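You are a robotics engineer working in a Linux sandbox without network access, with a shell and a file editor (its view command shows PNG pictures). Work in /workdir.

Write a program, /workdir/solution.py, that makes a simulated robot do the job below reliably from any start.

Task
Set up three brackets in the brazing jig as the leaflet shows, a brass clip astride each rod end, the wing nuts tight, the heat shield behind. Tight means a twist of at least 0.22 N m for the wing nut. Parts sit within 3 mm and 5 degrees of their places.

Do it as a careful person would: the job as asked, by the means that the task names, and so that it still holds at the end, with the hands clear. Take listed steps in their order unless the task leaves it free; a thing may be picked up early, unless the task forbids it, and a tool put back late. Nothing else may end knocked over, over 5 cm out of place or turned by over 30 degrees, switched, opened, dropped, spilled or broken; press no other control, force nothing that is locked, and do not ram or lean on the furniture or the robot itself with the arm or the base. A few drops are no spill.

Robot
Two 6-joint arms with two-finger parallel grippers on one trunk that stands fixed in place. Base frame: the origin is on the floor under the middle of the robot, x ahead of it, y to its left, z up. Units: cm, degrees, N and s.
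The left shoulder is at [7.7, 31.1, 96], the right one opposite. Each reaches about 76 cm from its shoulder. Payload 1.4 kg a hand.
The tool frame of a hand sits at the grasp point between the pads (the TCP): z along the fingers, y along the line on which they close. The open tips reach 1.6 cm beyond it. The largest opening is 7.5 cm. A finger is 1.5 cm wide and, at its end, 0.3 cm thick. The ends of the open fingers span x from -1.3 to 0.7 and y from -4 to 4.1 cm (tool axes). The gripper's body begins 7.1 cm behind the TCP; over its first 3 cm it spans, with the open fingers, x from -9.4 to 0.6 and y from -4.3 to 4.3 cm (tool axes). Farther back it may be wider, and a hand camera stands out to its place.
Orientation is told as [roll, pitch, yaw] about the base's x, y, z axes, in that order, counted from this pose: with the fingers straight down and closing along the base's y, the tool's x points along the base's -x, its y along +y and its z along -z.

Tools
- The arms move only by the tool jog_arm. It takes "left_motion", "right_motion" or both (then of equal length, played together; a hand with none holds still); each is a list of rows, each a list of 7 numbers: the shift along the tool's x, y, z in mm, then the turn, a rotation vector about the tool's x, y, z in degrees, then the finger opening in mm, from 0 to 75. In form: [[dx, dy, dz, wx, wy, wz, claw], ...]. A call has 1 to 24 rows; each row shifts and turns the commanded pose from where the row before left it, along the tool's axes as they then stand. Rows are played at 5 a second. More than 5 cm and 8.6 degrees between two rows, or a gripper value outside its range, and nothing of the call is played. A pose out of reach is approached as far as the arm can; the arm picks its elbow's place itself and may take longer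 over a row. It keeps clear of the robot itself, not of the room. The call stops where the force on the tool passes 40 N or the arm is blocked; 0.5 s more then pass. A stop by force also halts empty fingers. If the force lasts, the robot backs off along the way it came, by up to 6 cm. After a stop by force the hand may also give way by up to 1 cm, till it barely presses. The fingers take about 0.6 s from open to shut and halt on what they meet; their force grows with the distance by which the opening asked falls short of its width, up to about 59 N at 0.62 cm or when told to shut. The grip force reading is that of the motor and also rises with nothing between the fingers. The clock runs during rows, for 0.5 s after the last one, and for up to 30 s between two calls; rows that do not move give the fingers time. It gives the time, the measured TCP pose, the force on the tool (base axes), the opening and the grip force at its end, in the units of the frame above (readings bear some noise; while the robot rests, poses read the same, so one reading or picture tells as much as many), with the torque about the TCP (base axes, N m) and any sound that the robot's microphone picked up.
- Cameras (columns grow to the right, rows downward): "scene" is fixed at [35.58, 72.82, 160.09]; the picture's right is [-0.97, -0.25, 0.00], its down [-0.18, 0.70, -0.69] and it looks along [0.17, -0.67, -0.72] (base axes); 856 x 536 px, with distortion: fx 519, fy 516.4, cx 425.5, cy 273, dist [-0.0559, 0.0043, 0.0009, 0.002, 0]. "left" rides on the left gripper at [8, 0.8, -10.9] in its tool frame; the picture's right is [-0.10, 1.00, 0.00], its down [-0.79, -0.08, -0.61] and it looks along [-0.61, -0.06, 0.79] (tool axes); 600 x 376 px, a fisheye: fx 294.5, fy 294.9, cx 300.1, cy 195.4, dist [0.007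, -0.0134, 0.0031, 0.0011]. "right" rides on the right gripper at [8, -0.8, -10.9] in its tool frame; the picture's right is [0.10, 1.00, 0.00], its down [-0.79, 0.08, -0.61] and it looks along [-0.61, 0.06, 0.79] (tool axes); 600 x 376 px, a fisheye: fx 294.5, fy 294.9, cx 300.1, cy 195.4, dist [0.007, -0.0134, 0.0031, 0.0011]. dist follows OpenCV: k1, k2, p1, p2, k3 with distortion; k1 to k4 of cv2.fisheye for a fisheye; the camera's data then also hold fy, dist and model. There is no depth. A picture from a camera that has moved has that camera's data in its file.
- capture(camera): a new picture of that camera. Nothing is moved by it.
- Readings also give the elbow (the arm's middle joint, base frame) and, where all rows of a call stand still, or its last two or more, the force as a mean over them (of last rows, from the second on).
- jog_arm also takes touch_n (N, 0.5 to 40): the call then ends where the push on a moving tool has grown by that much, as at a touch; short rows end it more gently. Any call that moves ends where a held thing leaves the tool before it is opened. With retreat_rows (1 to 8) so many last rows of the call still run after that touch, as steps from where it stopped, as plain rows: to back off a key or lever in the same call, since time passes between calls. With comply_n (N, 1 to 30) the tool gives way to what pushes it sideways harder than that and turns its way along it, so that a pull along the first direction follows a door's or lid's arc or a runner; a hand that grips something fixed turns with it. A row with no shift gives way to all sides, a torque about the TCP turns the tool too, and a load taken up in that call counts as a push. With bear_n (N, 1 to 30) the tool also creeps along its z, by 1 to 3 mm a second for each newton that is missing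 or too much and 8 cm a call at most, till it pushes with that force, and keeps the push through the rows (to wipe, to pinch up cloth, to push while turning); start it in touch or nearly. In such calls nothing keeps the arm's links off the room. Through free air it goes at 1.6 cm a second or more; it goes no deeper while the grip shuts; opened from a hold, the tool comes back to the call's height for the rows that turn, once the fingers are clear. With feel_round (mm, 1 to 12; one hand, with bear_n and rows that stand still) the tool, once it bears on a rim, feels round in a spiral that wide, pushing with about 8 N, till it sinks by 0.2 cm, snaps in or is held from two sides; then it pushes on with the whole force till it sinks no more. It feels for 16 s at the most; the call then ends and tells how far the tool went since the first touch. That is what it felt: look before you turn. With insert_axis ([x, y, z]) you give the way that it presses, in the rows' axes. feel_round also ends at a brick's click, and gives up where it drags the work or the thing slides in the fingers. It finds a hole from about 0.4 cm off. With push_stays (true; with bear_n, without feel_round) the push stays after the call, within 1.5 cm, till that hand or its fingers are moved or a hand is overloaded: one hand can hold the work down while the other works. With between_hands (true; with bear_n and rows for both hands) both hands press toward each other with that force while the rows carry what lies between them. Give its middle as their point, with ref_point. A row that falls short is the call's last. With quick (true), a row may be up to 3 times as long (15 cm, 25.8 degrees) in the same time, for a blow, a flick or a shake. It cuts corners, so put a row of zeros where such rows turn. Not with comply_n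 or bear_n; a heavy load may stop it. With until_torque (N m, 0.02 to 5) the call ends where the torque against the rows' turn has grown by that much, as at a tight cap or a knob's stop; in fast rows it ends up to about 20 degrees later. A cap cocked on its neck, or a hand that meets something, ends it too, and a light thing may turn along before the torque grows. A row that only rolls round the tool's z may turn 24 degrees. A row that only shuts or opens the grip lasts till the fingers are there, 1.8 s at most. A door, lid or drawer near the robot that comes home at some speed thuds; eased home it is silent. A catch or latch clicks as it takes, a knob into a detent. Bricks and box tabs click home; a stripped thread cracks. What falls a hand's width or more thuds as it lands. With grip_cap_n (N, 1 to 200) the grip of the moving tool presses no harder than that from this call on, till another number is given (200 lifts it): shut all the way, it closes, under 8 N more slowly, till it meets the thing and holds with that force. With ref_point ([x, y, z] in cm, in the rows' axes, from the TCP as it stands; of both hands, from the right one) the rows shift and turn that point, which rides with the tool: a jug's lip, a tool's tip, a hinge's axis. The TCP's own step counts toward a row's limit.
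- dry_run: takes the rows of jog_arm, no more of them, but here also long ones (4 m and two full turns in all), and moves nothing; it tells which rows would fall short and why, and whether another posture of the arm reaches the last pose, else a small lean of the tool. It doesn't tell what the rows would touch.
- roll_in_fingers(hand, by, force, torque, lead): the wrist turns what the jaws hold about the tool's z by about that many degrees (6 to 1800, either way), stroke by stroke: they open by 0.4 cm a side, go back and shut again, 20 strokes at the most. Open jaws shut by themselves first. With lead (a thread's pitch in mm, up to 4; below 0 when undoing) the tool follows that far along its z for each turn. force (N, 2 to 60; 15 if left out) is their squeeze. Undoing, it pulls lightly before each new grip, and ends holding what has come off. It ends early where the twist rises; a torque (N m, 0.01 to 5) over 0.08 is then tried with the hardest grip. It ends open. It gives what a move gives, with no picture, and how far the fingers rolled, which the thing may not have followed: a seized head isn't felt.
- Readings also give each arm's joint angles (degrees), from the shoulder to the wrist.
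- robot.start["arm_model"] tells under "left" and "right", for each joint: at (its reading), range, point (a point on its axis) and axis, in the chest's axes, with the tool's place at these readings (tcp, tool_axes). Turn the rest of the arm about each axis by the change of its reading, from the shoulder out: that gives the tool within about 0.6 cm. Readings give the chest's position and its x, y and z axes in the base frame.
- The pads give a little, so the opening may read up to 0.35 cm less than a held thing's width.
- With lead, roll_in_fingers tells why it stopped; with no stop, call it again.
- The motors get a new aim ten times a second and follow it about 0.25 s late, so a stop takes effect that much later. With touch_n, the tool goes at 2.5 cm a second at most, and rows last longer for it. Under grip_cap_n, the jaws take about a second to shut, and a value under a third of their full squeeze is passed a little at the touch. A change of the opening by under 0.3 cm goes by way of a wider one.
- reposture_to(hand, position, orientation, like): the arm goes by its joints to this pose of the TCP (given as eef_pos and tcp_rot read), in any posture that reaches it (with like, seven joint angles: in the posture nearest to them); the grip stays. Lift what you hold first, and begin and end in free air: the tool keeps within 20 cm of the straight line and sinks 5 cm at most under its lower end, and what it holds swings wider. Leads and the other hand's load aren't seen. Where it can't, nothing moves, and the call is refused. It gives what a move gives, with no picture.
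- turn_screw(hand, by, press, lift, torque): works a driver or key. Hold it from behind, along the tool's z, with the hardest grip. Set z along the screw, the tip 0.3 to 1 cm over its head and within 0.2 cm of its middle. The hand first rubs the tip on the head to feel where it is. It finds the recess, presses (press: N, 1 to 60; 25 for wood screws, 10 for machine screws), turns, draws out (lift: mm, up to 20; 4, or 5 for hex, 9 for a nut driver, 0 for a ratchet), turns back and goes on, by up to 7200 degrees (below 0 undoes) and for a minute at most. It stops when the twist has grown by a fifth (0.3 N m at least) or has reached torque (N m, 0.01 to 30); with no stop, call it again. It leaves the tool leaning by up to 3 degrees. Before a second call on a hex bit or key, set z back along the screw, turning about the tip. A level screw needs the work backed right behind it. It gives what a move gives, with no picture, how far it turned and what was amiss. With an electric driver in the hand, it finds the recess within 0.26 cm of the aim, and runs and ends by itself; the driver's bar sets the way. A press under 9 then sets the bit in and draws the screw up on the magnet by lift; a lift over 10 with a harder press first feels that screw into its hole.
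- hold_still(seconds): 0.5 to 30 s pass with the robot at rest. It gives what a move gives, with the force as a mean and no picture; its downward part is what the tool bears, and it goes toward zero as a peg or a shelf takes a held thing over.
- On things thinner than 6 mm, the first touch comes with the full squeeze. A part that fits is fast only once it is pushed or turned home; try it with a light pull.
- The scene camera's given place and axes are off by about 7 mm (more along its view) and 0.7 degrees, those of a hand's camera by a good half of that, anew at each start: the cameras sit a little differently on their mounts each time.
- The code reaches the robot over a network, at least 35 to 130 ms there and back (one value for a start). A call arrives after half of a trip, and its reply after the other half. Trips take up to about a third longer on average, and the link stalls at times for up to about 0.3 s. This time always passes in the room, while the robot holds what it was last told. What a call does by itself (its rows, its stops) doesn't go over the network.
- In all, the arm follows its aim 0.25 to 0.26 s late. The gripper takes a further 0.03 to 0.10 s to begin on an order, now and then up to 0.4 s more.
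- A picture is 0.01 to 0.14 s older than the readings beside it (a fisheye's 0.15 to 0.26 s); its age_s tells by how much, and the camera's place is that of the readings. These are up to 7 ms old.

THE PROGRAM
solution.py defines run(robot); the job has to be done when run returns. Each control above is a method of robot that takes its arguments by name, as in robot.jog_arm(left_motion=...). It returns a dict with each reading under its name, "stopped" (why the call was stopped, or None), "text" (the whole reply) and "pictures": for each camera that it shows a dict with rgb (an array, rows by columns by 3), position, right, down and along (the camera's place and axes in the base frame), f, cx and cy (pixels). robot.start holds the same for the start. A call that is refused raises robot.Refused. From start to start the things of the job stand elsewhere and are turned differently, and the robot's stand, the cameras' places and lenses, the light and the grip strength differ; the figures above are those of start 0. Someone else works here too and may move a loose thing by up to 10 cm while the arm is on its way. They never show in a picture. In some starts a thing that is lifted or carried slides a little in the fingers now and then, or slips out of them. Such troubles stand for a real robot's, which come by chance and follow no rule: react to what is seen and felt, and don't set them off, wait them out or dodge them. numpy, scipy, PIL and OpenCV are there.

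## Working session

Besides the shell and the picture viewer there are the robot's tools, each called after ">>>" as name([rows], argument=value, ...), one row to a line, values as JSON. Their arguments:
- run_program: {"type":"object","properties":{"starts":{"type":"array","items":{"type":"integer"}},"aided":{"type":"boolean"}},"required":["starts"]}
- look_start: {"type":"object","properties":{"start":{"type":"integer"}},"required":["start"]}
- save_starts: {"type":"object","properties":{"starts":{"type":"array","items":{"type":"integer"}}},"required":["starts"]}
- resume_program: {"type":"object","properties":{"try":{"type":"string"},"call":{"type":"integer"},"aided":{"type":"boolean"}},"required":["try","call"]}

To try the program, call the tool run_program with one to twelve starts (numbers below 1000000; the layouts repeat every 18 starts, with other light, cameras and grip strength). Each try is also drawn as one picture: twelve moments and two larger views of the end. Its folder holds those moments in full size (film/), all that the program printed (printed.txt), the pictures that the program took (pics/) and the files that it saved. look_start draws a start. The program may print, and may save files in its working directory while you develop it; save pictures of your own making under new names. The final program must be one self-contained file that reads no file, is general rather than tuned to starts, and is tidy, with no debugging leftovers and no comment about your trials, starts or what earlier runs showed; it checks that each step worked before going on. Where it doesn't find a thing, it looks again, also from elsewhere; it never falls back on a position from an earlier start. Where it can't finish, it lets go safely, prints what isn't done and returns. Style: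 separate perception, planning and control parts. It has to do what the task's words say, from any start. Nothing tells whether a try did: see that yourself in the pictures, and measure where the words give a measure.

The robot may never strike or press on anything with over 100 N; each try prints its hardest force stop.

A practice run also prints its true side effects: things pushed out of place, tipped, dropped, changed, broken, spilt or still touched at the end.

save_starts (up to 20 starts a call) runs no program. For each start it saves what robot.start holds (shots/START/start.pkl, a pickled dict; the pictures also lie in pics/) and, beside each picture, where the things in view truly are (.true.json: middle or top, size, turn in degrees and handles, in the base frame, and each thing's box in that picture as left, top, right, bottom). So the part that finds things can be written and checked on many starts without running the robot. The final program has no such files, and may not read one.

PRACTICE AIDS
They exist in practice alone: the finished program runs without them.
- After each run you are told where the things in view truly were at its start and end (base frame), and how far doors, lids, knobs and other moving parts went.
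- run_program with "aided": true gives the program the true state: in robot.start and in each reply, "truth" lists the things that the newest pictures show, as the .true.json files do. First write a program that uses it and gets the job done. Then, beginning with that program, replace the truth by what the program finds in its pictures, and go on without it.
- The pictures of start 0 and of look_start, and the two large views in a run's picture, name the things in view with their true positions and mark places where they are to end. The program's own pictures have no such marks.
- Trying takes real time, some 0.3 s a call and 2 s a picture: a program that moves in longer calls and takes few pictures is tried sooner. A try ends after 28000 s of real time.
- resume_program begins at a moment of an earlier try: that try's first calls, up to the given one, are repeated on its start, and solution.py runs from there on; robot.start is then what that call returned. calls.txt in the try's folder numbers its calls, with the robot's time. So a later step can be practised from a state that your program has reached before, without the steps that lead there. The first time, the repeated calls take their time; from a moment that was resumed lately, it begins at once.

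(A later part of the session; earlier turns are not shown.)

View /workdir/v/a.png

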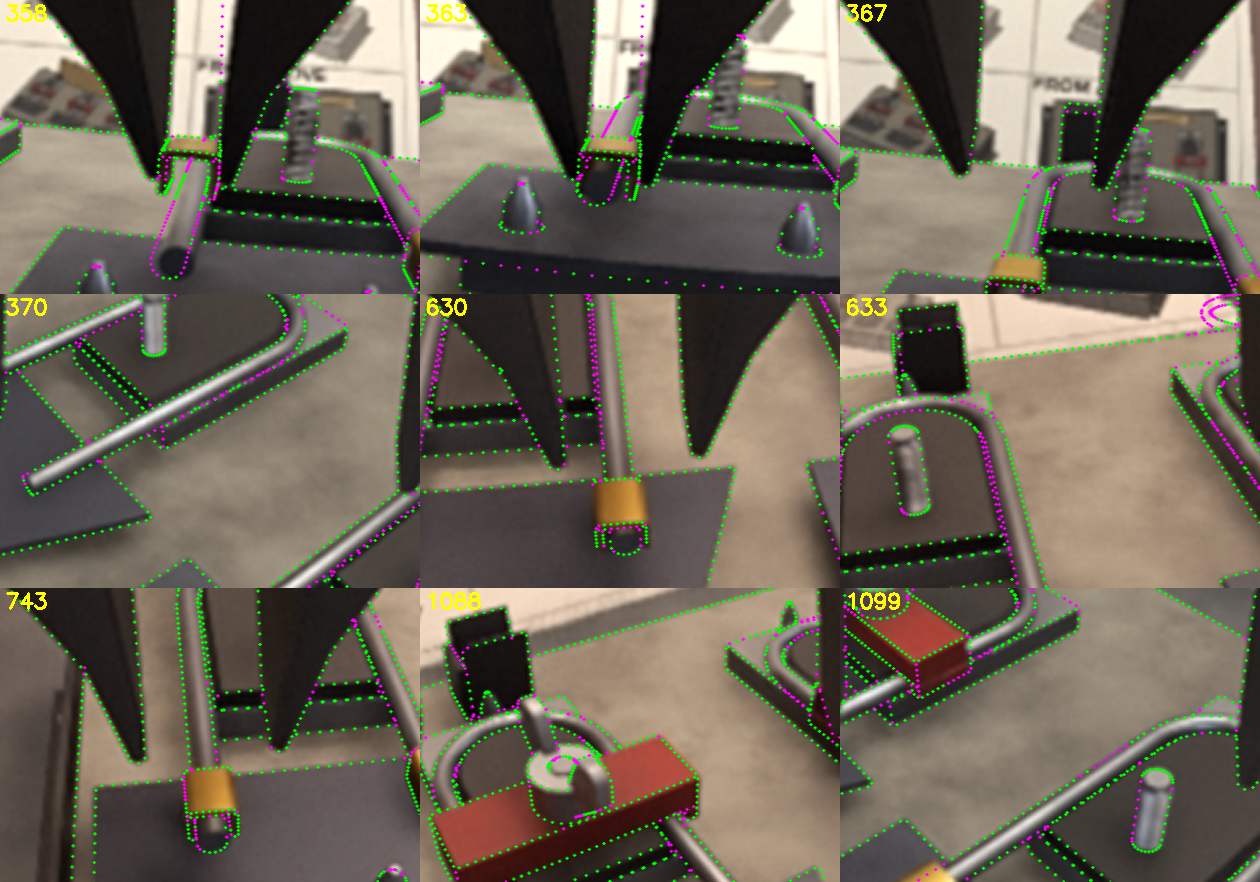

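```bash
cd /workdir && wc -l src/*.py && cat build.sh && cat xa.py && cat devlog.py && cat src/a_geometry.py src/b_models.py
```

```text
   225 src/a_geometry.py
   194 src/b_models.py
   251 src/c_vision.py
   176 src/d_belief.py
   387 src/e_world.py
   371 src/f_planning.py
   221 src/g_control.py
   246 src/h_job.py
   263 src/i_job.py
  2334 total
#!/bin/bash
# build.sh x1.py : dev build;  build.sh : final build
cd /workdir
if [ -n "$1" ]; then cat src/[a-z]_*.py > solution.py; echo >> solution.py; echo "def run_job(robot): return _job(robot)
_job = globals().get('run')" >> solution.py; cat "$@" devlog.py >> solution.py; else cat src/[a-z]_*.py > solution.py; fi
python3 -m py_compile solution.py && wc -l solution.py
def main(robot): run_job(robot)


import pickle, time, traceback
np.set_printoptions(precision=2, suppress=True, linewidth=200)
class Logged:
    def __init__(s, robot):
        s._r, s.start, s.Refused = robot, robot.start, robot.Refused
        s.log = [('start', {}, s.thin(robot.start))]
    def thin(s, r):
        r = dict(r)
        if r.get('pictures'): r['pictures'] = {k: {a: b for a, b in v.items() if a != 'rgb'} for k, v in r['pictures'].items()}
        return r
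    def __getattr__(s, n):
        def f(**k):
            if len(s.log) > globals().get('MAXCALLS', 1e9): raise SystemError('enough')
            snap(s)
            r = getattr(s._r, n)(**k); s.log.append((n, k, s.thin(r))); return r
        return f
NOTES, STATES, BASE, JOBS, SNAPS = [], {}, [0], [], {}
_init = Job.__init__
def _remember(self, robot): _init(self, robot); JOBS.append(self)
Job.__init__ = _remember
def snap(s):
    if JOBS and s.log[-1][0] == 'capture':
        W = JOBS[-1].world; h = W.hands[s.log[-1][1]['camera']]
        SNAPS[len(s.log) - 1] = (h.side, h.camera.pose, h.tool.pose, h.opening, [(t.kind, t.pose) for t in W.things])
def note(*a):
    NOTES.append((len(ROBOT.log) - 1, a))
def _ids(robot):
    ids = {id(v): ('shape', k) for k, v in SHAPES.items()}; ids[id(robot)] = ('robot', 0)
    ids.update({id(v): ('class', k) for k, v in globals().items() if isinstance(v, type) and k[0].isupper() and k != 'Rotation'})
    return ids
def dumps(J):
    import io, copyreg
    f = io.BytesIO(); ids = _ids(J.arms['left'].robot)
    class P(pickle.Pickler):
        def persistent_id(s, o): return ids.get(id(o))
    for a in J.arms.values(): a.reply = a.reply and {k: v for k, v in a.reply.items() if k != 'pictures'}
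    P(f).dump(J); return f.getvalue()
def save(J):
    if 'ROBOT' in globals(): STATES[BASE[0] + len(ROBOT.log) - 1] = dumps(J); note('saved', BASE[0] + len(ROBOT.log) - 1)
def restore(robot, run, call):
    import io, glob
    class U(pickle.Unpickler):
        def persistent_load(s, p): return SHAPES[p[1]] if p[0] == 'shape' else robot if p[0] == 'robot' else globals()[p[1]]
    BASE[0] = call
    JOBS.append(U(io.BytesIO(pickle.load(open(glob.glob('/workdir/runs/' + run + '/states.pkl')[0], 'rb'))[call])).load())
    return JOBS[-1]
def truth(name, near):
    T = [t for l in ROBOT.log[-1:] for t in l[2].get('truth', []) if name in t['name']]
    T = min(T, key=lambda t: np.linalg.norm(np.array(t['centre']) - near), default=None)
    return T and np.array([*T['centre'], T['yaw'], T['tilt']], float)
def run(robot):
    global ROBOT
    ROBOT = Logged(robot); t = time.time(); c = time.process_time()
    try: main(ROBOT)
    except SystemError: pass
    except Exception: traceback.print_exc(limit=-4)
    snap(ROBOT); pickle.dump(SNAPS, open('snaps.pkl', 'wb'))
    pickle.dump((ROBOT.log, NOTES), open('log.pkl', 'wb')); pickle.dump(STATES, open('states.pkl', 'wb'))
    print('real %.0f cpu %.0f calls %d' % (time.time() - t, time.process_time() - c, len(ROBOT.log)))
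import collections
import copy
import functools
import itertools
import math

import cv2
import numpy as np
from scipy.optimize import linprog
from scipy.spatial import ConvexHull
from scipy.spatial.transform import Rotation

# =============================================================================
# Geometry (cm and degrees; a pose is a 4 x 4 matrix)
# =============================================================================

X, Y, Z = np.eye(3)


def rot(axis, degrees):
    """Rotation matrix about a unit axis."""
    x, y, z = axis
    k = np.array([[0, -z, y], [z, 0, -x], [-y, x, 0]], float)
    angle = math.radians(degrees)
    return np.eye(3) + math.sin(angle) * k + (1 - math.cos(angle)) * k @ k


def pose(place=(0, 0, 0), turn=None):
    out = np.eye(4)
    out[:3, 3] = place
    if turn is not None:
        out[:3, :3] = turn
    return out


def flat_pose(x, y, z, yaw=0.0):
    return pose((x, y, z), rot(Z, yaw))


def inverse(a):
    return pose(-a[:3, :3].T @ a[:3, 3], a[:3, :3].T)


def carry(a, points):
    """The points of a frame, seen from the frame in which it has the pose a."""
    return np.asarray(points, float) @ a[:3, :3].T + a[:3, 3]


def shifted(a, shift):
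    return pose(a[:3, 3] + shift, a[:3, :3])


def turned(a, turn, pivot):
    """The pose a after a turn about a point, both given in the outer frame."""
    return pose(pivot + turn @ (a[:3, 3] - pivot), turn @ a[:3, :3])


def step_pose(step):
    """Pose from a shift and a rotation vector in degrees."""
    angle = np.linalg.norm(step[3:])
    return pose(step[:3], rot(np.asarray(step[3:]) / angle, angle) if angle > 1e-9 else None)


def pose_step(a):
    return np.r_[a[:3, 3], Rotation.from_matrix(a[:3, :3]).as_rotvec(degrees=True)]


def adjoint(a):
    """Takes a small step in the axes of a pose to the same motion in the axes of the outer frame."""
    out = np.zeros((6, 6))
    out[:3, :3] = out[3:, 3:] = a[:3, :3]
    out[:3, 3:] = np.radians(np.cross(a[:3, 3], a[:3, :3].T).T)
    return out


def between(a, b, share):
    """The pose at a share of the straight way from a to b."""
    return a @ step_pose(pose_step(inverse(a) @ b) * share)


def distance(a, b):
    return float(np.linalg.norm(a[:3, 3] - b[:3, 3]))


def angle_between(a, b):
    return math.degrees(math.acos(np.clip((np.trace(a[:3, :3].T @ b[:3, :3]) - 1) / 2, -1, 1)))


def yaw_of(a):
    return math.degrees(math.atan2(a[1, 0], a[0, 0]))


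def tilt_of(a):
    return math.degrees(math.acos(np.clip(a[2, 2], -1, 1)))


def wrap(degrees, period=360.0):
    return (degrees + period / 2) % period - period / 2


def unit(v):
    v = np.asarray(v, float)
    return v / np.maximum(np.linalg.norm(v, axis=-1, keepdims=True), 1e-12)


def box(xs, ys, zs):
    return np.array(list(itertools.product(xs, ys, zs)), float)


def grid(spans, step):
    """Shifts that fill a box with the given half widths."""
    return box(*(np.arange(-round(span / step), round(span / step) + 1) * step for span in spans))


def prism(outline, low, high):
    return np.array([(x, y, z) for z in (low, high) for x, y in outline], float)


def arc(x, y, radius, first=0.0, last=360.0, count=25):
    angles = np.radians(np.linspace(first, last, count))
    return np.c_[x + radius * np.cos(angles), y + radius * np.sin(angles)]


def lathe(x, y, profile):
    """Points of a round upright body; the profile lists (radius, height)."""
    return np.array([(u, v, z) for radius, z in profile for u, v in arc(x, y, radius)[:-1]])


class Shape:
    """A rigid body made of convex pieces, with points along the edges that a camera may see."""

    def __init__(self, spacing=0.25):
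        self.spacing = spacing
        self.pieces = []
        self._edges = []

    def add(self, points, shade=0, edges=True, keep=None, crease=32.0):
        """Add a convex piece. shade is -1 if it is darker than what lies round it."""
        hull = ConvexHull(points)
        corners = hull.points[hull.vertices]
        middle = (corners.min(0) + corners.max(0)) / 2
        planes = hull.equations[np.unique(hull.equations.round(5), axis=0, return_index=True)[1]]
        self.pieces.append((planes, middle, np.linalg.norm(corners - middle, axis=1).max(), corners))
        for face, (triangle, neighbours) in enumerate(zip(hull.simplices, hull.neighbors)):
            for k, other in enumerate(neighbours):
                one, two = hull.equations[face, :3], hull.equations[other, :3]
                if edges and other > face and one @ two < 0.9999:
                    a, b = hull.points[np.delete(triangle, k)]
                    if keep is None or keep(a, b):
                        self._edges.append((a, b, one, two, one @ two < math.cos(math.radians(crease)), shade))
        return self

    def mark(self, line, normal):
        """Add a line that lies on a face, such as the rim of a hole."""
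        normal = np.array(normal, float)
        self._edges += [(a, b, normal, normal, True, 0) for a, b in zip(line, line[1:])]
        return self

    def samples(self):
        """Points, tangents, the two faces' normals, whether sharp, shade and length of edge."""
        rows = []
        for a, b, one, two, sharp, shade in self._edges:
            length = np.linalg.norm(b - a)
            count = max(1, round(length / self.spacing))
            for share in (np.arange(count) + 0.5) / count:
                rows.append((a + share * (b - a), (b - a) / length, one, two, sharp, shade, length / count))
        return [np.array(column) for column in zip(*rows)]

    def corners(self):
        return np.concatenate([piece[3] for piece in self.pieces])

    def middle(self):
        return (self.corners.min(0) + self.corners.max(0)) / 2

    def radius(self):
        return np.linalg.norm(self.corners - self.middle, axis=1).max()

    def balls(self):
        """The middles and radii of the pieces."""
        return np.array([piece[1] for piece in self.pieces]), np.array([piece[2] for piece in self.pieces])

    def hides(self, eye, points, slack=0.03):
        """Which of the points the body hides from the eye (all in its own frame)."""
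        hidden = np.zeros(len(points), bool)
        lengths = np.linalg.norm(points - eye, axis=1)
        rays = (points - eye) / lengths[:, None]
        middles, radii = self.balls
        along = rays @ (middles - eye).T
        close = (((middles - eye) ** 2).sum(1) - along ** 2 < radii ** 2) & (along - radii < lengths[:, None])
        for index in np.flatnonzero(close.any(0)):
            planes, near = self.pieces[index][0], np.flatnonzero(close[:, index] & ~hidden)
            height = planes[:, :3] @ eye + planes[:, 3] + slack
            slope = rays[near] @ planes[:, :3].T
            reach = -height / np.where(np.abs(slope) < 1e-9, 1e-9, slope)
            enter = np.where(slope < -1e-9, reach, 0).max(1)
            leave = np.where(slope >= -1e-9, reach, np.inf).min(1)
            hidden[near] = enter < np.minimum(leave, lengths[near] + 5 * min(slack, 0))
        return hidden

    def gap(self, points):
        """About how far each point lies outside the body; below zero inside."""
        gaps = np.full(len(points), np.inf)
        for planes, _, _, _ in self.pieces:
            gaps = np.minimum(gaps, (points @ planes[:, :3].T + planes[:, 3]).max(1))
        return gaps

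    def columns(self, where, cell):
        """For each piece at a pose: the cells of a level grid that it covers, and its bottom and top there."""
        for planes, _, _, corners in self.pieces:
            corners, planes = carry(where, corners)[:, :2] / cell, planes @ inverse(where)
            low, high = np.ceil(corners.min(0)).astype(int), np.floor(corners.max(0)).astype(int)
            cells = np.mgrid[low[0]:high[0] + 1, low[1]:high[1] + 1].reshape(2, -1).T
            under = planes[:, 2] < -1e-6
            heights = -(cell * cells @ planes[:, :2].T + planes[:, 3]) / np.where(under, planes[:, 2], planes[:, 2] + 2e-6)
            bottom, top = heights[:, under].max(1), heights[:, ~under].min(1)
            yield cells[top > bottom], bottom[top > bottom], top[top > bottom]

    def underside(self, where, cell=0.1):
        """Points of the body's lower faces at a pose."""
        return np.concatenate([np.c_[cells * cell, bottom] for cells, bottom, _ in self.columns(where, cell)])


# =============================================================================
# Models: the things of the job, the hand and the arm
# =============================================================================

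TABLE = 74.0
BOARD = 74.9
JIG_TOP = 81.2
STATIONS = (11.5, 0.0, -11.5)
STUD_TOP = 3.7
FORK_X = 9.0
NEAREST = 17.0
TABLE_EDGE = -20.5
IN_HOLDERS = flat_pose(13.0, 0, 0)
PEDESTALS = (-11.45, -3.45, 4.6)
THREAD = 0.65


def ring(x, y, radius, z):
    return np.c_[arc(x, y, radius, count=17), np.full(17, z)]


def tube(a, b, radius):
    side = unit(np.cross(b - a, Z))
    section = arc(0, 0, radius, count=17)[:-1] @ np.array([side, Z])
    return np.r_[a + section, b + section]


def jig_shape():
    shape = Shape(0.3)
    shape.add(box((-10.78, 10.78), (-16.97, 16.97), (-0.8, 0)), keep=lambda a, b: min(a[2], b[2]) > -0.1)
    shape.add(box((-11.1, 11.1), (-17.5, 17.5), (TABLE - JIG_TOP, -0.8)), edges=False)
    shape.add(box((-10.5, 10.5), (-20.0, 20.0), (TABLE - JIG_TOP, TABLE - JIG_TOP + 0.6)), edges=False)
    for y in STATIONS:
        shape.add(box((-7.97, -4.4), (y - 2.97, y + 4.17), (0, 0.76)))
        shape.add(box((-1.55, 6.4), (y - 2.57, y + 2.57), (0, 0.98)))
        shape.add([(u, v, z) for radius, z in ((2.02, 0.98), (2.02, 1.35), (1.88, 1.51))
                   for u, v in (*arc(3.02, y, radius, -90, 90, 13), (-1.55, y + radius), (-1.55, y - radius))], crease=60)
        shape.add(lathe(0, y, [(0.36, 1.51), (0.36, STUD_TOP - 0.08), (0.28, STUD_TOP)]), crease=80)
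        for u, v, low, high in ((-7.38, 3.4, 0.76, 1.62), (-7.38, -0.8, 0.76, 1.62), (6.11, 0, 0.98, 2.1)):
            shape.add(lathe(u, y + v, [(0.27, low), (0.27, low + 0.58), (0.06, high)]), crease=80)
    for side in (1, -1):
        for face in (1, -1):
            shape.add([(FORK_X + face * x, side * y, z) for y in (9.42, 11.61)
                       for x, z in ((0.69, 0), (1.0, 0), (0.69, 2.1), (1.02, 2.74))], shade=-1, crease=170)
        shape.add(box((FORK_X - 1, FORK_X + 1), (side * 11.61, side * 11.84), (0, 1.93)), shade=-1, crease=170)
    return shape


def sheet_shape():
    shape = Shape().add(prism([(2.41, 4.9), (-2.41, 4.9), (-2.41, -3.16), (2.41, -4.93)], 0, 0.2), crease=170)
    return shape.mark(ring(-1.19, 3.47, 0.34, 0.2), Z).mark(ring(-1.19, -0.74, 0.34, 0.2), Z)


def rod_shape():
    shape = Shape()
    bend = np.c_[arc(3.13, 0, 2.42, -90, 90, 11), np.full(11, 0.3)]
    for end in bend[[0, -1]]:
        shape.add(tube(end - 8.95 * X, end, 0.3), keep=lambda a, b: min(a[0], b[0]) < 0, crease=170)
    for a, b in zip(bend, bend[1:]):
        shape.add(tube(a, b, 0.3), keep=lambda p, q: np.linalg.norm(p - q) > 0.3, crease=170)
    return shape


def clip_shape():
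    shape = Shape(0.12)
    for side in (1, -1):
        shape.add(box((-0.6, 0.6), (side * 0.36, side * 0.5), (0, 0.68)), keep=lambda a, b: min(a[2], b[2]) < 0.1)
    top = [(x, side * y, z) for x in (-0.6, 0.6) for side in (1, -1) for y, z in ((0.5, 0.68), (0.465, 0.78), (0.38, 0.82))]
    return shape.add(top, keep=lambda a, b: max(a[2], b[2]) > 0.7 or abs(a[1] - b[1]) > 0.1, crease=80)


def strap_shape():
    shape = Shape(0.2).add(box((-1, 1), (-3.19, 3.19), (0.39, 1.38)),
                           keep=lambda a, b: max(a[2], b[2]) > 1 or abs(a[1] - b[1]) > 1)
    for side in (1, -1):
        shape.add(box((-1, 1), (side * 2.82, side * 3.19), (0, 0.39)), keep=lambda a, b: min(a[2], b[2]) < 0.1)
    return shape.mark(ring(0, 0, 0.46, 1.38), Z).mark(ring(0, 0, 0.46, 0.39), -Z)


def nut_shape():
    shape = Shape(0.15).add(lathe(0, 0, [(0.85, 0), (0.85, 1.03)])).mark(ring(0, 0, 0.34, 1.03), Z)
    wing = ((0.75, 0.1), (1.91, 1.19), (1.91, 1.76), (1.73, 2.04), (1.1, 2.04), (0.57, 1.03))
    for side in (1, -1):
        shape.add([(side * x, y, z) for y in (-0.19, 0.19) for x, z in wing], crease=170)
    return shape


def board_shape(blocks, plain=()):
    shape = Shape(0.5).add(box((-16, 16), (-12, 12), (-0.8, 0)))
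    for index, (xs, ys, height) in enumerate([*blocks, *plain]):
        shape.add(box(xs, ys, (0, height)), edges=index < len(blocks))
    return shape


def finger_shape(side):
    """One finger, with its pad in the plane y = 0 of the tool frame."""
    tip = box((-0.79, 0.58), (0.06 * side, 0.3 * side), (1.6,))
    knee, root = ([(far, 0.06 * side, z), (near, 0.06 * side, z), (near, thick * side, z), (far / 2, thick * side * 0.55, z)]
                  for far, near, thick, z in ((-2.7, 0.67, 0.77, -1.29), (-4.54, 0.7, 2.0, -4.3)))
    shape = Shape(0.2)
    for points in (np.r_[tip, knee], np.r_[knee, root]):
        shape.add(points, shade=-1, keep=lambda a, b: abs(a[2] - b[2]) > 0.01 or a[2] > 1, crease=170)
    return shape.add(np.r_[root, box((-7.5, 0.8), (0, 3.0 * side), (-7.1,))], edges=False)


SHAPES = {
    "jig": jig_shape(), "sheet": sheet_shape(), "rod": rod_shape(), "clip": clip_shape(),
    "strap": strap_shape(), "nut": nut_shape(),
    "shield": Shape(0.4).add(box((-0.6, 0.6), (-11.5, 11.5), (0, 7.6))),
    "sheet board": board_shape([((13 + face * 0.65, 13 + face * 1.68), (y - 1.12, y + 1.12), 1.83)
                                for face in (1, -1) for y in (8, -8)],
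                               [((x - 1.24, x + 1.24), (2.2, 8.9), 0.9) for x in PEDESTALS]),
    "rod board": board_shape([((x - 0.48, x + 0.48), (-11.4, 11.4), 1.0) for x in (11.15, 2.5)]),
}
# Per part: how many, the period of its turn about the upright, and the ways in which it can lie.
UPRIGHT = np.eye(3)
KINDS = {
    "sheet": (3, 360, [UPRIGHT, rot(X, 180)]),
    "rod": (3, 360, [UPRIGHT]),
    "clip": (6, 180, [UPRIGHT, rot(X, 90), rot(Y, 90), rot(X, 180)]),
    "strap": (3, 180, [UPRIGHT, rot(Y, 90), rot(Y, 180)]),
    "nut": (3, 180, [UPRIGHT, rot(X, 180), rot(X, 110)]),
    "shield": (1, 180, [UPRIGHT, rot(Y, 90)]),
}
WEIGHTS = {"sheet": 0.4, "rod": 0.3, "clip": 0.0, "strap": 0.45, "nut": 0.1, "shield": 1.2}
# How far a part can shift and turn on its seat.
PLAY = {"sheet": ((0.05, 0.05, 0.02), (0.2, 0.2, 1.2)), "rod": ((0.08, 0.08, 0.02), (0.2, 0.2, 1.0)),
        "clip": ((0.3, 0.04, 0.02), (1.0, 1.0, 2.5)), "strap": ((0.06, 0.06, 0.03), (0.3, 0.3, 3.0)),
        "nut": ((0.04, 0.04, 0.15), (1.0, 1.0, 8.0)), "shield": ((0.06, 0.08, 0.02), (0.1, 1.5, 0.3))}
FINGERS = {side: finger_shape(side) for side in (1, -1)}
PALM = Shape().add(box((-9.4, 0.9), (-4.6, 4.6), (-16.0, -6.6)), edges=False)


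def hand_bodies(tool, opening):
    return [(FINGERS[side], tool @ pose((0, side * opening / 2, 0))) for side in (1, -1)] + [(PALM, tool)]


DOWN = np.diag([-1.0, 1.0, -1.0])
SHOULDERS = {"left": np.array([6.0, 30.0, 96.0]), "right": np.array([6.0, -30.0, 96.0])}
UPPER_ARM, FOREARM, ELBOW_BEND = 26.4, math.hypot(24.5, 6.0), math.degrees(math.atan2(6.0, 24.5))
WRIST_LINK, TOOL_OFFSET = 7.4, np.array([4.4, 0.0, 16.63])
JOINT_LIMITS = np.array([[-100, -40, 0, -88, -84, -118], [100, 100, 165, 88, 84, 118]])


def leaning(azimuth, tilt):
    """The tool's axes when its fingers lean from straight down toward an azimuth."""
    return rot(Z, azimuth) @ rot(Y, -tilt) @ DOWN


def links(joints):
    """The frames of shoulder, elbow, the two wrist joints and tool, seen from the arm's foot."""
    frames = [pose(turn=rot(Z, joints[0])) @ pose((2, 0, 0), rot(Y, joints[1]))]
    frames.append(frames[-1] @ pose((0, 0, UPPER_ARM), rot(Y, joints[2])))
    frames.append(frames[-1] @ pose((-6.0, 0, 24.5), rot(Y, joints[3])))
    frames.append(frames[-1] @ pose((0, 0, WRIST_LINK), rot(X, -joints[4]) @ rot(Z, joints[5])))
    return frames + [frames[-1] @ pose(TOOL_OFFSET)]


def tool_pose(joints):
    return links(joints)[-1]


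def joint_twists(joints):
    """For each joint a column: the step, seen from the arm's foot, by which one degree moves the tool."""
    shoulder, elbow, wrist, flange, _ = links(joints)
    points = np.array([np.zeros(3)] + [frame[:3, 3] for frame in (shoulder, elbow, wrist, flange, flange)])
    axes = np.array([Z, shoulder[:3, 1], elbow[:3, 1], wrist[:3, 1], -wrist[:3, 0], flange[:3, 2]])
    return np.c_[np.radians(np.cross(points, axes)), axes].T


def solve_joints(tools):
    """Joint angles for one tool pose or many, and how far the arm is from being stretched out."""
    turn = tools[..., :3, :3]
    wrist = tools[..., :3, 3] - turn @ TOOL_OFFSET
    swing = np.arctan2(wrist[..., 1], wrist[..., 0])
    c, s = np.cos(swing)[..., None], np.sin(swing)[..., None]
    out, across, up = c * turn[..., 0, :] + s * turn[..., 1, :], c * turn[..., 1, :] - s * turn[..., 0, :], turn[..., 2, :]
    pitch = np.arctan2(out[..., 2], up[..., 2]) % math.tau
    radius = np.hypot(wrist[..., 0], wrist[..., 1]) - 2 - WRIST_LINK * np.sin(pitch)
    height = wrist[..., 2] - WRIST_LINK * np.cos(pitch)
    reach = np.hypot(radius, height)
    elbow = np.arccos(np.clip((reach ** 2 - UPPER_ARM ** 2 - FOREARM ** 2) / (2 * UPPER_ARM * FOREARM), -1, 1))
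    lift = np.arctan2(radius, height) - np.arctan2(FOREARM * np.sin(elbow), UPPER_ARM + FOREARM * np.cos(elbow))
    elbow = elbow + math.radians(ELBOW_BEND)
    joints = [swing, lift, elbow, pitch - lift - elbow, np.arcsin(np.clip(across[..., 2], -1, 1)),
              np.arctan2(across[..., 0], across[..., 1])]
    return np.degrees(np.stack(joints, -1)), UPPER_ARM + FOREARM - reach


def room_to_limits(joints, slack):
    """Degrees to the nearest limit of a joint, below zero beyond it; 1 cm short of the stretched arm counts as 6."""
    return np.minimum(np.minimum(joints - JOINT_LIMITS[0], JOINT_LIMITS[1] - joints).min(-1), 6 * slack - 2)
```

```bash
cd /workdir && cat src/c_vision.py src/d_belief.py
```

```text
# =============================================================================
# Perception: pictures, and fitting the edges of known shapes to them
# =============================================================================

class Picture:
    """One camera picture with its lens."""

    DIRECTIONS = 8

    def __init__(self, data):
        self.rgb = np.asarray(data["rgb"], np.float32)
        self.focal = np.array([data["f"], data.get("fy", data["f"])], float)
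        self.centre = np.array([data["cx"], data["cy"]], float)
        self.dist = np.asarray(data.get("dist", np.zeros(5)), float)
        self.fisheye = data.get("model") == "fisheye"
        axes = Rotation.from_matrix(np.array([data["right"], data["down"], data["along"]], float).T)
        self.told = pose(data["position"], axes.as_matrix())
        self.size = np.array(self.rgb.shape[1::-1])
        self.rgb *= 170.0 / max(np.percentile(self.rgb.max(2), 90), 30.0)
        self.smooth = cv2.GaussianBlur(self.rgb, (0, 0), 0.6)
        self.slopes = [cv2.Sobel(self.smooth, cv2.CV_32F, *order, scale=0.125) for order in ((1, 0), (0, 1))]
        self._ridges = {}

    def pixels(self, points):
        """Where points of the camera's frame show."""
        x, y, z = np.moveaxis(points, -1, 0)
        k = self.dist.tolist()
        if self.fisheye:
            radius = np.maximum(np.hypot(x, y), 1e-9)
            angle = np.arctan2(radius, z)
            a = angle * angle
            scale = angle * (1 + a * (k[0] + a * (k[1] + a * (k[2] + a * k[3])))) / radius
            return np.stack([x * scale, y * scale], -1) * self.focal + self.centre
        x, y = x / np.maximum(z, 1e-3), y / np.maximum(z, 1e-3)
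        a = np.minimum(x * x + y * y, 2.0)
        scale = 1 + a * (k[0] + a * (k[1] + a * k[4]))
        return np.stack([x * scale + 2 * k[2] * x * y + k[3] * (a + 2 * x * x),
                         y * scale + 2 * k[3] * x * y + k[2] * (a + 2 * y * y)], -1) * self.focal + self.centre

    def covers(self, pixels, margin=3.0):
        inside = ((pixels > margin) & (pixels < self.size - 1 - margin)).all(-1)
        if self.fisheye:
            inside &= np.linalg.norm(pixels - self.centre, axis=-1) < 1.0 * self.focal[0] - margin
        return inside

    @staticmethod
    def sample(image, pixels):
        maps = pixels.astype(np.float32)
        return cv2.remap(image, maps[..., 0], maps[..., 1], cv2.INTER_LINEAR, borderMode=cv2.BORDER_REPLICATE)

    def without(self, strokes):
        """The picture with its edges wiped out along some strokes (pairs of pixels)."""
        mask, rest = np.ones(self.rgb.shape[:2], np.uint8), copy.copy(self)
        cv2.polylines(mask, list(np.rint(strokes).astype(np.int32)), False, 0, 3)
        rest.slopes, rest._ridges = [slope * mask[..., None] for slope in self.slopes], {}
        return rest

    def ridges(self, blur):
        """For each of some directions, how much of an edge across it lies near each pixel."""
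        if not self._ridges:
            light = cv2.GaussianBlur(self.smooth.mean(2), (0, 0), 2.0) + 40.0
            gx, gy = self.slopes
            xx, xy, yy = (cv2.transform(a * b, np.ones((1, 3))) for a, b in ((gx, gx), (gx, gy), (gy, gy)))
            blind = ~self.covers(np.moveaxis(np.indices(self.size[::-1])[::-1], 0, -1))
            self._ridges[0] = []
            for angle in np.arange(self.DIRECTIONS) * math.pi / self.DIRECTIONS:
                c, s = math.cos(angle), math.sin(angle)
                across = np.maximum(c * c * xx + 2 * c * s * xy + s * s * yy, 0)
                edge = np.maximum(np.sqrt(across) - 1.5 * np.sqrt(np.maximum(xx + yy - across, 0)), 0) / light
                edge = edge / (edge + 0.06)
                edge[blind] = 0
                self._ridges[0].append(edge - 0.7 * cv2.blur(edge, (25, 25)))
        if blur not in self._ridges:
            self._ridges[blur] = np.array([cv2.GaussianBlur(edge, (0, 0), blur) for edge in self._ridges[0]])
        return self._ridges[blur]


class Outline:
    """The edge points of some bodies that a picture should show.

    bodies and screens list (shape, pose) in a frame of the caller's choice, and camera is the
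    camera's pose in that frame. Screens only hide things; share tells how much of the outline is
    in view. A step is a shift of the bodies and a turn about the middle of the points.
    """

    MODEL_ERROR = 0.03

    def __init__(self, picture, camera, bodies, screens=()):
        self.picture, self.view = picture, inverse(camera)
        eye = camera[:3, 3]
        columns = []
        for shape, where in bodies:
            points, tangents, one, two, sharp, shade, length = shape.samples
            to_eye = unit(carry(inverse(where), eye) - points)
            faces = np.c_[(one * to_eye).sum(1), (two * to_eye).sum(1)]
            rim = (faces > 0).sum(1) == 1
            seen = rim | (sharp & (faces.min(1) > 0.08))
            turn = where[:3, :3].T
            columns.append((carry(where, points[seen]), tangents[seen] @ turn, (one + two)[seen] @ turn,
                            (shade * rim)[seen], length[seen]))
        columns = [np.concatenate(column) for column in zip(*columns)]
        ahead = carry(self.view, columns[0])
        keep = np.flatnonzero(picture.covers(picture.pixels(ahead)) & (ahead[:, 2] > 1))
        shares = [len(keep) / len(ahead)]
        for group, slack in ((bodies, 0.03), (screens, -0.05)):
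            before = max(len(keep), 1)
            for shape, where in group:
                back = inverse(where)
                keep = keep[~shape.hides(carry(back, eye), carry(back, columns[0][keep]), slack)]
            shares.append(len(keep) / before)
        self.share = shares[0] * shares[2]
        self.points, self.tangents, self.outward, self.shade, self.lengths = (column[keep] for column in columns)
        self.middle = self.points.mean(0) if len(keep) else np.zeros(3)
        self.place(np.zeros(6))

    def motion(self, step):
        """A step as a change of pose."""
        return pose(self.middle) @ step_pose(step) @ pose(-self.middle)

    def place(self, step):
        """Find the points' pixels and normals after a step, and how a further step moves them."""
        view = self.view @ self.motion(step)
        ahead = carry(view, self.points)
        self.pixels = self.picture.pixels(ahead)
        slopes = (self.picture.pixels(ahead[:, None] + 0.01 * view[:3, :3].T) - self.pixels[:, None]) / 0.01
        along, out = (np.einsum("nk,nkp->np", vectors, slopes) for vectors in (self.tangents, self.outward))
        self.normals = unit(along)[:, ::-1] * (1, -1)
        self.normals *= np.where((self.normals * out).sum(1) < 0, -1, 1)[:, None]
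        self.strokes = self.pixels[:, None] + (along * self.lengths[:, None])[:, None] * [[-0.5], [0.5]]
        self.weights = np.minimum(np.linalg.norm(along, axis=1) * self.lengths / 4.0, 1.0)
        self.size = self.weights.sum()
        self.slack = np.hypot(1.0, self.MODEL_ERROR * self.picture.focal[0] / np.linalg.norm(ahead, axis=1))
        pull = np.einsum("nkp,np->nk", slopes, self.normals / self.slack[:, None])
        self.rows = np.c_[pull, np.radians(np.cross(self.points - self.middle, pull))]

    def measure(self, span):
        """How far along its normal each point finds an edge (in units of its slack), and how clear that is (0 to 1)."""
        picture = self.picture
        steps = np.arange(-math.ceil(span) - 1, math.ceil(span) + 1.1, 0.5)
        spots = self.pixels[:, None] + steps[:, None] * (self.normals * self.slack[:, None])[:, None]
        gx, gy = (picture.sample(s, spots) for s in picture.slopes)
        nx, ny = self.normals[:, 0, None, None], self.normals[:, 1, None, None]
        across, along = gx * nx + gy * ny, gy * nx - gx * ny
        strength = np.linalg.norm(across, axis=2)
        light = picture.sample(picture.smooth, spots).mean(2) + 40.0
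        clear = np.maximum(strength - np.linalg.norm(along, axis=2), 0) / light
        clear[across.sum(2) * self.shade[:, None] > 0] = 0
        clear = clear / (clear + 0.05)
        peak = (strength[:, 1:-1] >= strength[:, :-2]) & (strength[:, 1:-1] > strength[:, 2:])
        merit = peak * clear[:, 1:-1] * np.exp(-0.5 * (steps[1:-1] / (0.6 * span)) ** 2)
        rows, best = np.arange(len(spots)), merit.argmax(1) + 1
        before, at, after = (strength[rows, best + k] for k in (-1, 0, 1))
        offsets = steps[best] + 0.25 * np.clip((before - after) / np.minimum(before - 2 * at + after, -1e-6), -1, 1)
        return offsets, clear[rows, best] * (merit.max(1) > 0)

    def support(self):
        """For each point, how well the picture bears it out (0 to 1)."""
        offsets, clear = self.measure(2.5)
        return np.minimum(clear / 0.5, 1) * np.exp(-0.5 * offsets ** 2)

    def match(self, steps, blur, most=100):
        """How well the picture's edges match after each of many steps, or of many plain shifts."""
        picture, turn = self.picture, self.view[:3, :3]
        chosen = np.searchsorted(np.cumsum(self.weights) / self.size, (np.arange(most) + 0.5) / most)
        angles = np.arctan2(self.normals[chosen, 1], self.normals[chosen, 0])
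        layers = np.round(angles / math.pi * picture.DIRECTIONS).astype(int) % picture.DIRECTIONS
        arms = (self.points[chosen] - self.middle).astype(np.float32)
        maps, scores = picture.ridges(blur), []
        for part in np.array_split(steps, 1 + len(steps) // 1000):
            turns = turn @ Rotation.from_rotvec(part[:, 3:], degrees=True).as_matrix() if part.shape[1] > 3 else turn[None]
            points = arms @ turns.transpose(0, 2, 1).astype(np.float32)
            points = points + carry(self.view, self.middle + part[:, :3]).astype(np.float32)[:, None]
            spots = np.clip(np.rint(picture.pixels(points)), 0, picture.size - 1).astype(int)
            scores.append(maps[layers, spots[..., 1], spots[..., 0]].mean(1))
        return np.concatenate(scores)

    def guesses(self, spread, count):
        """Some distinct steps that match well, given the covariance of the step."""
        moves = np.sqrt(self.weights / self.size)[:, None] * self.rows
        metric = moves.T @ moves
        doubt = math.sqrt(np.trace(metric @ spread))
        if doubt < 1.0 or not count:
            return []
        blurs = (4.0, 4.0, 2.0, 2.0, 1.0) if doubt > 6 and self.size > 40 else (2.0, 2.0, 1.0, 1.0)
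        random = np.random.default_rng(0)
        normal = random.normal(size=(int(np.clip(60 * doubt ** 2, 300, 5000)), 6))
        steps = 1.3 * normal @ np.linalg.cholesky(spread + 1e-9 * np.eye(6)).T
        scores = self.match(steps, blurs[0], 60) - 0.001 * (normal ** 2).sum(1)
        # What is still in doubt once the outline is placed to within a few pixels.
        rest = spread - spread @ np.linalg.solve(metric @ spread + (2 * blurs[0]) ** 2 * np.eye(6), metric @ spread)
        found = []
        for _ in range(count if doubt > 3 else 1):
            step, cloud = steps[scores.argmax()], (rest + rest.T) / 2
            scores[np.einsum("ni,ij,nj->n", steps - step, metric, steps - step) < (2 * blurs[0]) ** 2] = -np.inf
            for blur in blurs:
                tries = np.r_[[step], random.multivariate_normal(step, cloud, 200)]
                best = tries[np.argsort(-self.match(tries, blur, 80))[:16]]
                step, cloud = best.mean(0), 0.8 * np.cov(best.T) + 0.2 * cloud
            found.append(step)
        return found


class Fit:
    """Where a picture shows some bodies that were expected, within a covariance, at their given poses.

    motion takes them from there to where they are seen. information and pull tell, for steps
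    about the anchor, how firmly the picture holds them there and which way it still draws them.
    """

    EDGE_NOISE = 0.6
    MODEL_NOISE = 0.02

    def __init__(self, picture, camera, bodies, screens, spread, motion):
        back = inverse(motion)
        self.outline = outline = Outline(picture, back @ camera, bodies, [(s, back @ w) for s, w in screens])
        self.support = self.merit = 0.0
        if outline.size < 4:
            return
        self.anchor = pose(outline.middle)
        to_anchor = adjoint(inverse(self.anchor))
        spread = to_anchor @ spread @ to_anchor.T
        expected, step = pose_step(inverse(self.anchor) @ back @ self.anchor), np.zeros(6)
        for span in (4.0, 3.0, 3.0, 2.0, 2.0):
            offsets, clear = outline.measure(span)
            weights = outline.weights * clear / (1 + (offsets / (0.3 * span)) ** 2) ** 2 / self.EDGE_NOISE ** 2
            held = outline.rows.T @ (outline.rows * weights[:, None])
            pull = outline.rows.T @ (weights * offsets) + held @ step
            strain = np.linalg.solve(np.eye(6) + held @ spread, pull - held @ expected)
            step = expected + spread @ strain
            outline.place(step)
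        extent = math.sqrt(((outline.points - outline.middle) ** 2).sum(1).mean())
        floor = np.repeat((self.MODEL_NOISE, math.degrees(self.MODEL_NOISE / extent)), 3) ** 2
        soften = np.linalg.inv(np.eye(6) + held * floor)
        self.motion = motion @ outline.motion(step)
        self.information, self.pull = soften @ held, soften @ (pull - held @ step)
        self.surprise = float(strain @ spread @ strain)
        self.support = float(outline.support() @ outline.weights / outline.size)
        self.merit = self.support - 0.004 * self.surprise


def best_fit(picture, camera, bodies, screens, spread, guesses=3):
    """The best Fit from the expected pose and from some guesses; None if too little is in view."""
    outline = Outline(picture, camera, bodies, screens)
    if outline.size < 6:
        return None
    to_middle = adjoint(pose(-outline.middle))
    steps = [np.zeros(6)] + outline.guesses(to_middle @ spread @ to_middle.T, guesses)
    fits = [Fit(picture, camera, bodies, screens, spread, outline.motion(step)) for step in steps]
    return max(fits, key=lambda fit: fit.merit)


# =============================================================================
# Perception: one Kalman filter over the errors of the arms, the cameras and the things
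# =============================================================================

def spread_of(shift, turn):
    """Covariance of a step, from standard deviations (one or three each) of its shift and turn."""
    return np.diag(np.r_[np.broadcast_to(shift, 3), np.broadcast_to(turn, 3)].astype(float) ** 2)


class Belief:
    """The joint covariance of the errors of all frames."""

    def __init__(self):
        self.frames = []
        self.cov = np.zeros((0, 0))

    def join(self, frame):
        self.frames.append(frame)
        self.cov = np.pad(self.cov, (0, 6))
        return slice(len(self.cov) - 6, len(self.cov))

    def learn(self, frame, anchor, observer, seen, information, pull=np.zeros(6)):
        """Take in that an anchor on a frame has the pose seen in the frame of an observer."""
        total = np.zeros(len(self.cov))
        for _ in range(3):
            back = inverse(frame.pose @ anchor)
            rows = adjoint(back) @ (frame.twists() - observer.twists())
            gain = np.linalg.solve(np.eye(6) + rows @ self.cov @ rows.T @ information, rows @ self.cov).T
            miss = pose_step(back @ observer.pose @ seen)
            change = gain @ (information @ (miss + rows @ total) + pull) - total
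            total += change
            for other in self.frames:
                other.correct(change[other.span])
            if np.abs(change).max() < 0.3:
                break
        self.cov -= gain @ information @ rows @ self.cov
        self.cov = (self.cov + self.cov.T) / 2


class Frame:
    """An uncertain pose in a parent frame; its error is a step in its own axes."""

    def __init__(self, belief, parent, local, spread):
        self.belief, self.parent, self.local = belief, parent, local
        self.span = belief.join(self)
        belief.cov[self.span, self.span] = spread

    @property
    def pose(self):
        return self.local if self.parent is None else self.parent.pose @ self.local

    def correct(self, step):
        if step.any():
            self.local = self.local @ step_pose(step)

    def own_twists(self):
        return adjoint(self.pose)

    def twists(self):
        """How each error of the belief moves this frame, as a step in the base frame."""
        rows = np.zeros((6, len(self.belief.cov))) if self.parent is None else self.parent.twists()
        rows[:, self.span] = self.own_twists()
        return rows

    def spread(self, observer):
        """The covariance of this frame's pose against another's, in its own axes."""
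        rows = adjoint(inverse(self.pose)) @ (self.twists() - observer.twists())
        return rows @ self.belief.cov @ rows.T

    def loosen(self, spread, axes=None, keep=1.0):
        """Allow for a chance motion, given about a pose of the base frame; keep is what stays of the old error."""
        to_own = np.eye(6) if axes is None else adjoint(inverse(self.pose) @ axes)
        self.belief.cov[self.span] *= keep
        self.belief.cov[:, self.span] *= keep
        self.belief.cov[self.span, self.span] += to_own @ spread @ to_own.T

    def turn_axes(self, turn):
        """Give the frame other axes."""
        rows, cov = adjoint(inverse(turn)), self.belief.cov
        cov[self.span] = rows @ cov[self.span]
        cov[:, self.span] = cov[:, self.span] @ rows.T
        self.local = self.local @ turn

    def restart(self, where, spread):
        """Forget what was known of the frame, and take it to be at a pose of the base frame."""
        self.local = inverse(self.parent.pose) @ where
        self.loosen(spread, keep=0.0)

    def attach(self, parent):
        """Ride on another frame from now on."""
        rows, cov = adjoint(inverse(self.pose)) @ (self.twists() - parent.twists()), self.belief.cov
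        cov[self.span] = rows @ cov
        cov[:, self.span] = cov @ rows.T
        self.local, self.parent = inverse(parent.pose) @ self.pose, parent

    def pin(self, where, spread, observer, axes=None):
        """Take in that the frame is at a pose, within a covariance about some axes, against an observer."""
        axes = where if axes is None else axes
        self.belief.learn(self, inverse(where) @ axes, observer, inverse(observer.pose) @ axes, np.linalg.inv(spread))


class Joints(Frame):
    """The tool as the joint readings give it; its errors are the offsets of those readings."""

    def __init__(self, belief, base):
        super().__init__(belief, base, None, np.diag([0.5, 0.7, 0.7, 3.5, 3.5, 3.5]) ** 2)
        self.readings, self.offsets = np.zeros(6), np.zeros(6)
        self.correct(np.zeros(6))

    def correct(self, step):
        self.offsets = self.offsets + step
        self.local = tool_pose(self.readings + self.offsets)

    def own_twists(self):
        return adjoint(self.parent.pose) @ joint_twists(self.readings + self.offsets)


class Thing(Frame):
    """A part or a fixture."""

    def __init__(self, belief, parent, kind, local, spread):
        super().__init__(belief, parent, local, spread)
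        self.kind, self.shape = kind, SHAPES[kind]
        self.seat, self.merits, self.failures, self.revised = None, [], 0, False

    @property
    def centre(self):
        return carry(self.pose, self.shape.middle)

    @property
    def merit(self):
        """How well the pictures have borne it out."""
        return float(np.mean(self.merits[-3:])) if self.merits else 1.0

    @property
    def body(self):
        return self.shape, self.pose


class Hand:
    """What is believed of one arm: where its tool and camera truly are at given readings."""

    PLAY = spread_of(0.08, 0.22)
    BEND = spread_of(0.3, 0.7)

    def __init__(self, belief, floor, side, start):
        self.side = side
        self.base = Frame(belief, floor, pose(SHOULDERS[side]), spread_of((1.5, 1.5, 1.0), (0.4, 0.4, 0.8)))
        self.joints = Joints(belief, self.base)
        self.tool = Frame(belief, self.joints, np.eye(4), self.PLAY)
        self.take(start)
        mount = inverse(self.tool.pose) @ Picture(start["pictures"][side]).told
        self.camera = Frame(belief, self.tool, mount, spread_of(0.45, 0.45))

    def take(self, reply):
        """Take the readings of a reply. The play of the joints changes as they move."""
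        turn = Rotation.from_euler("xyz", reply[self.side + "_tcp_rot"], degrees=True).as_matrix() @ DOWN
        readings = solve_joints(pose(reply[self.side + "_eef_pos"] - SHOULDERS[self.side], turn))[0]
        moved = np.linalg.norm(readings - self.joints.readings)
        keep = math.exp(-moved / 15.0 - min(moved, 0.5) / 10.0)
        self.tool.local = step_pose(keep * pose_step(self.tool.local))
        self.tool.loosen((1 - keep ** 2) * self.PLAY, keep=keep)
        self.joints.readings = readings
        self.joints.correct(np.zeros(6))
        self.opening = reply[self.side + "_gripper_width"]

    def tool_at(self, readings):
        return self.base.pose @ tool_pose(readings + self.joints.offsets) @ self.tool.local

    def readings_for(self, tools):
        """The readings at which the tool truly has a pose (or many), and the room left to the arm's limits."""
        joints, slack = solve_joints(inverse(self.base.pose) @ tools @ inverse(self.tool.local))
        readings = joints - self.joints.offsets
        return readings, room_to_limits(readings, slack)
```

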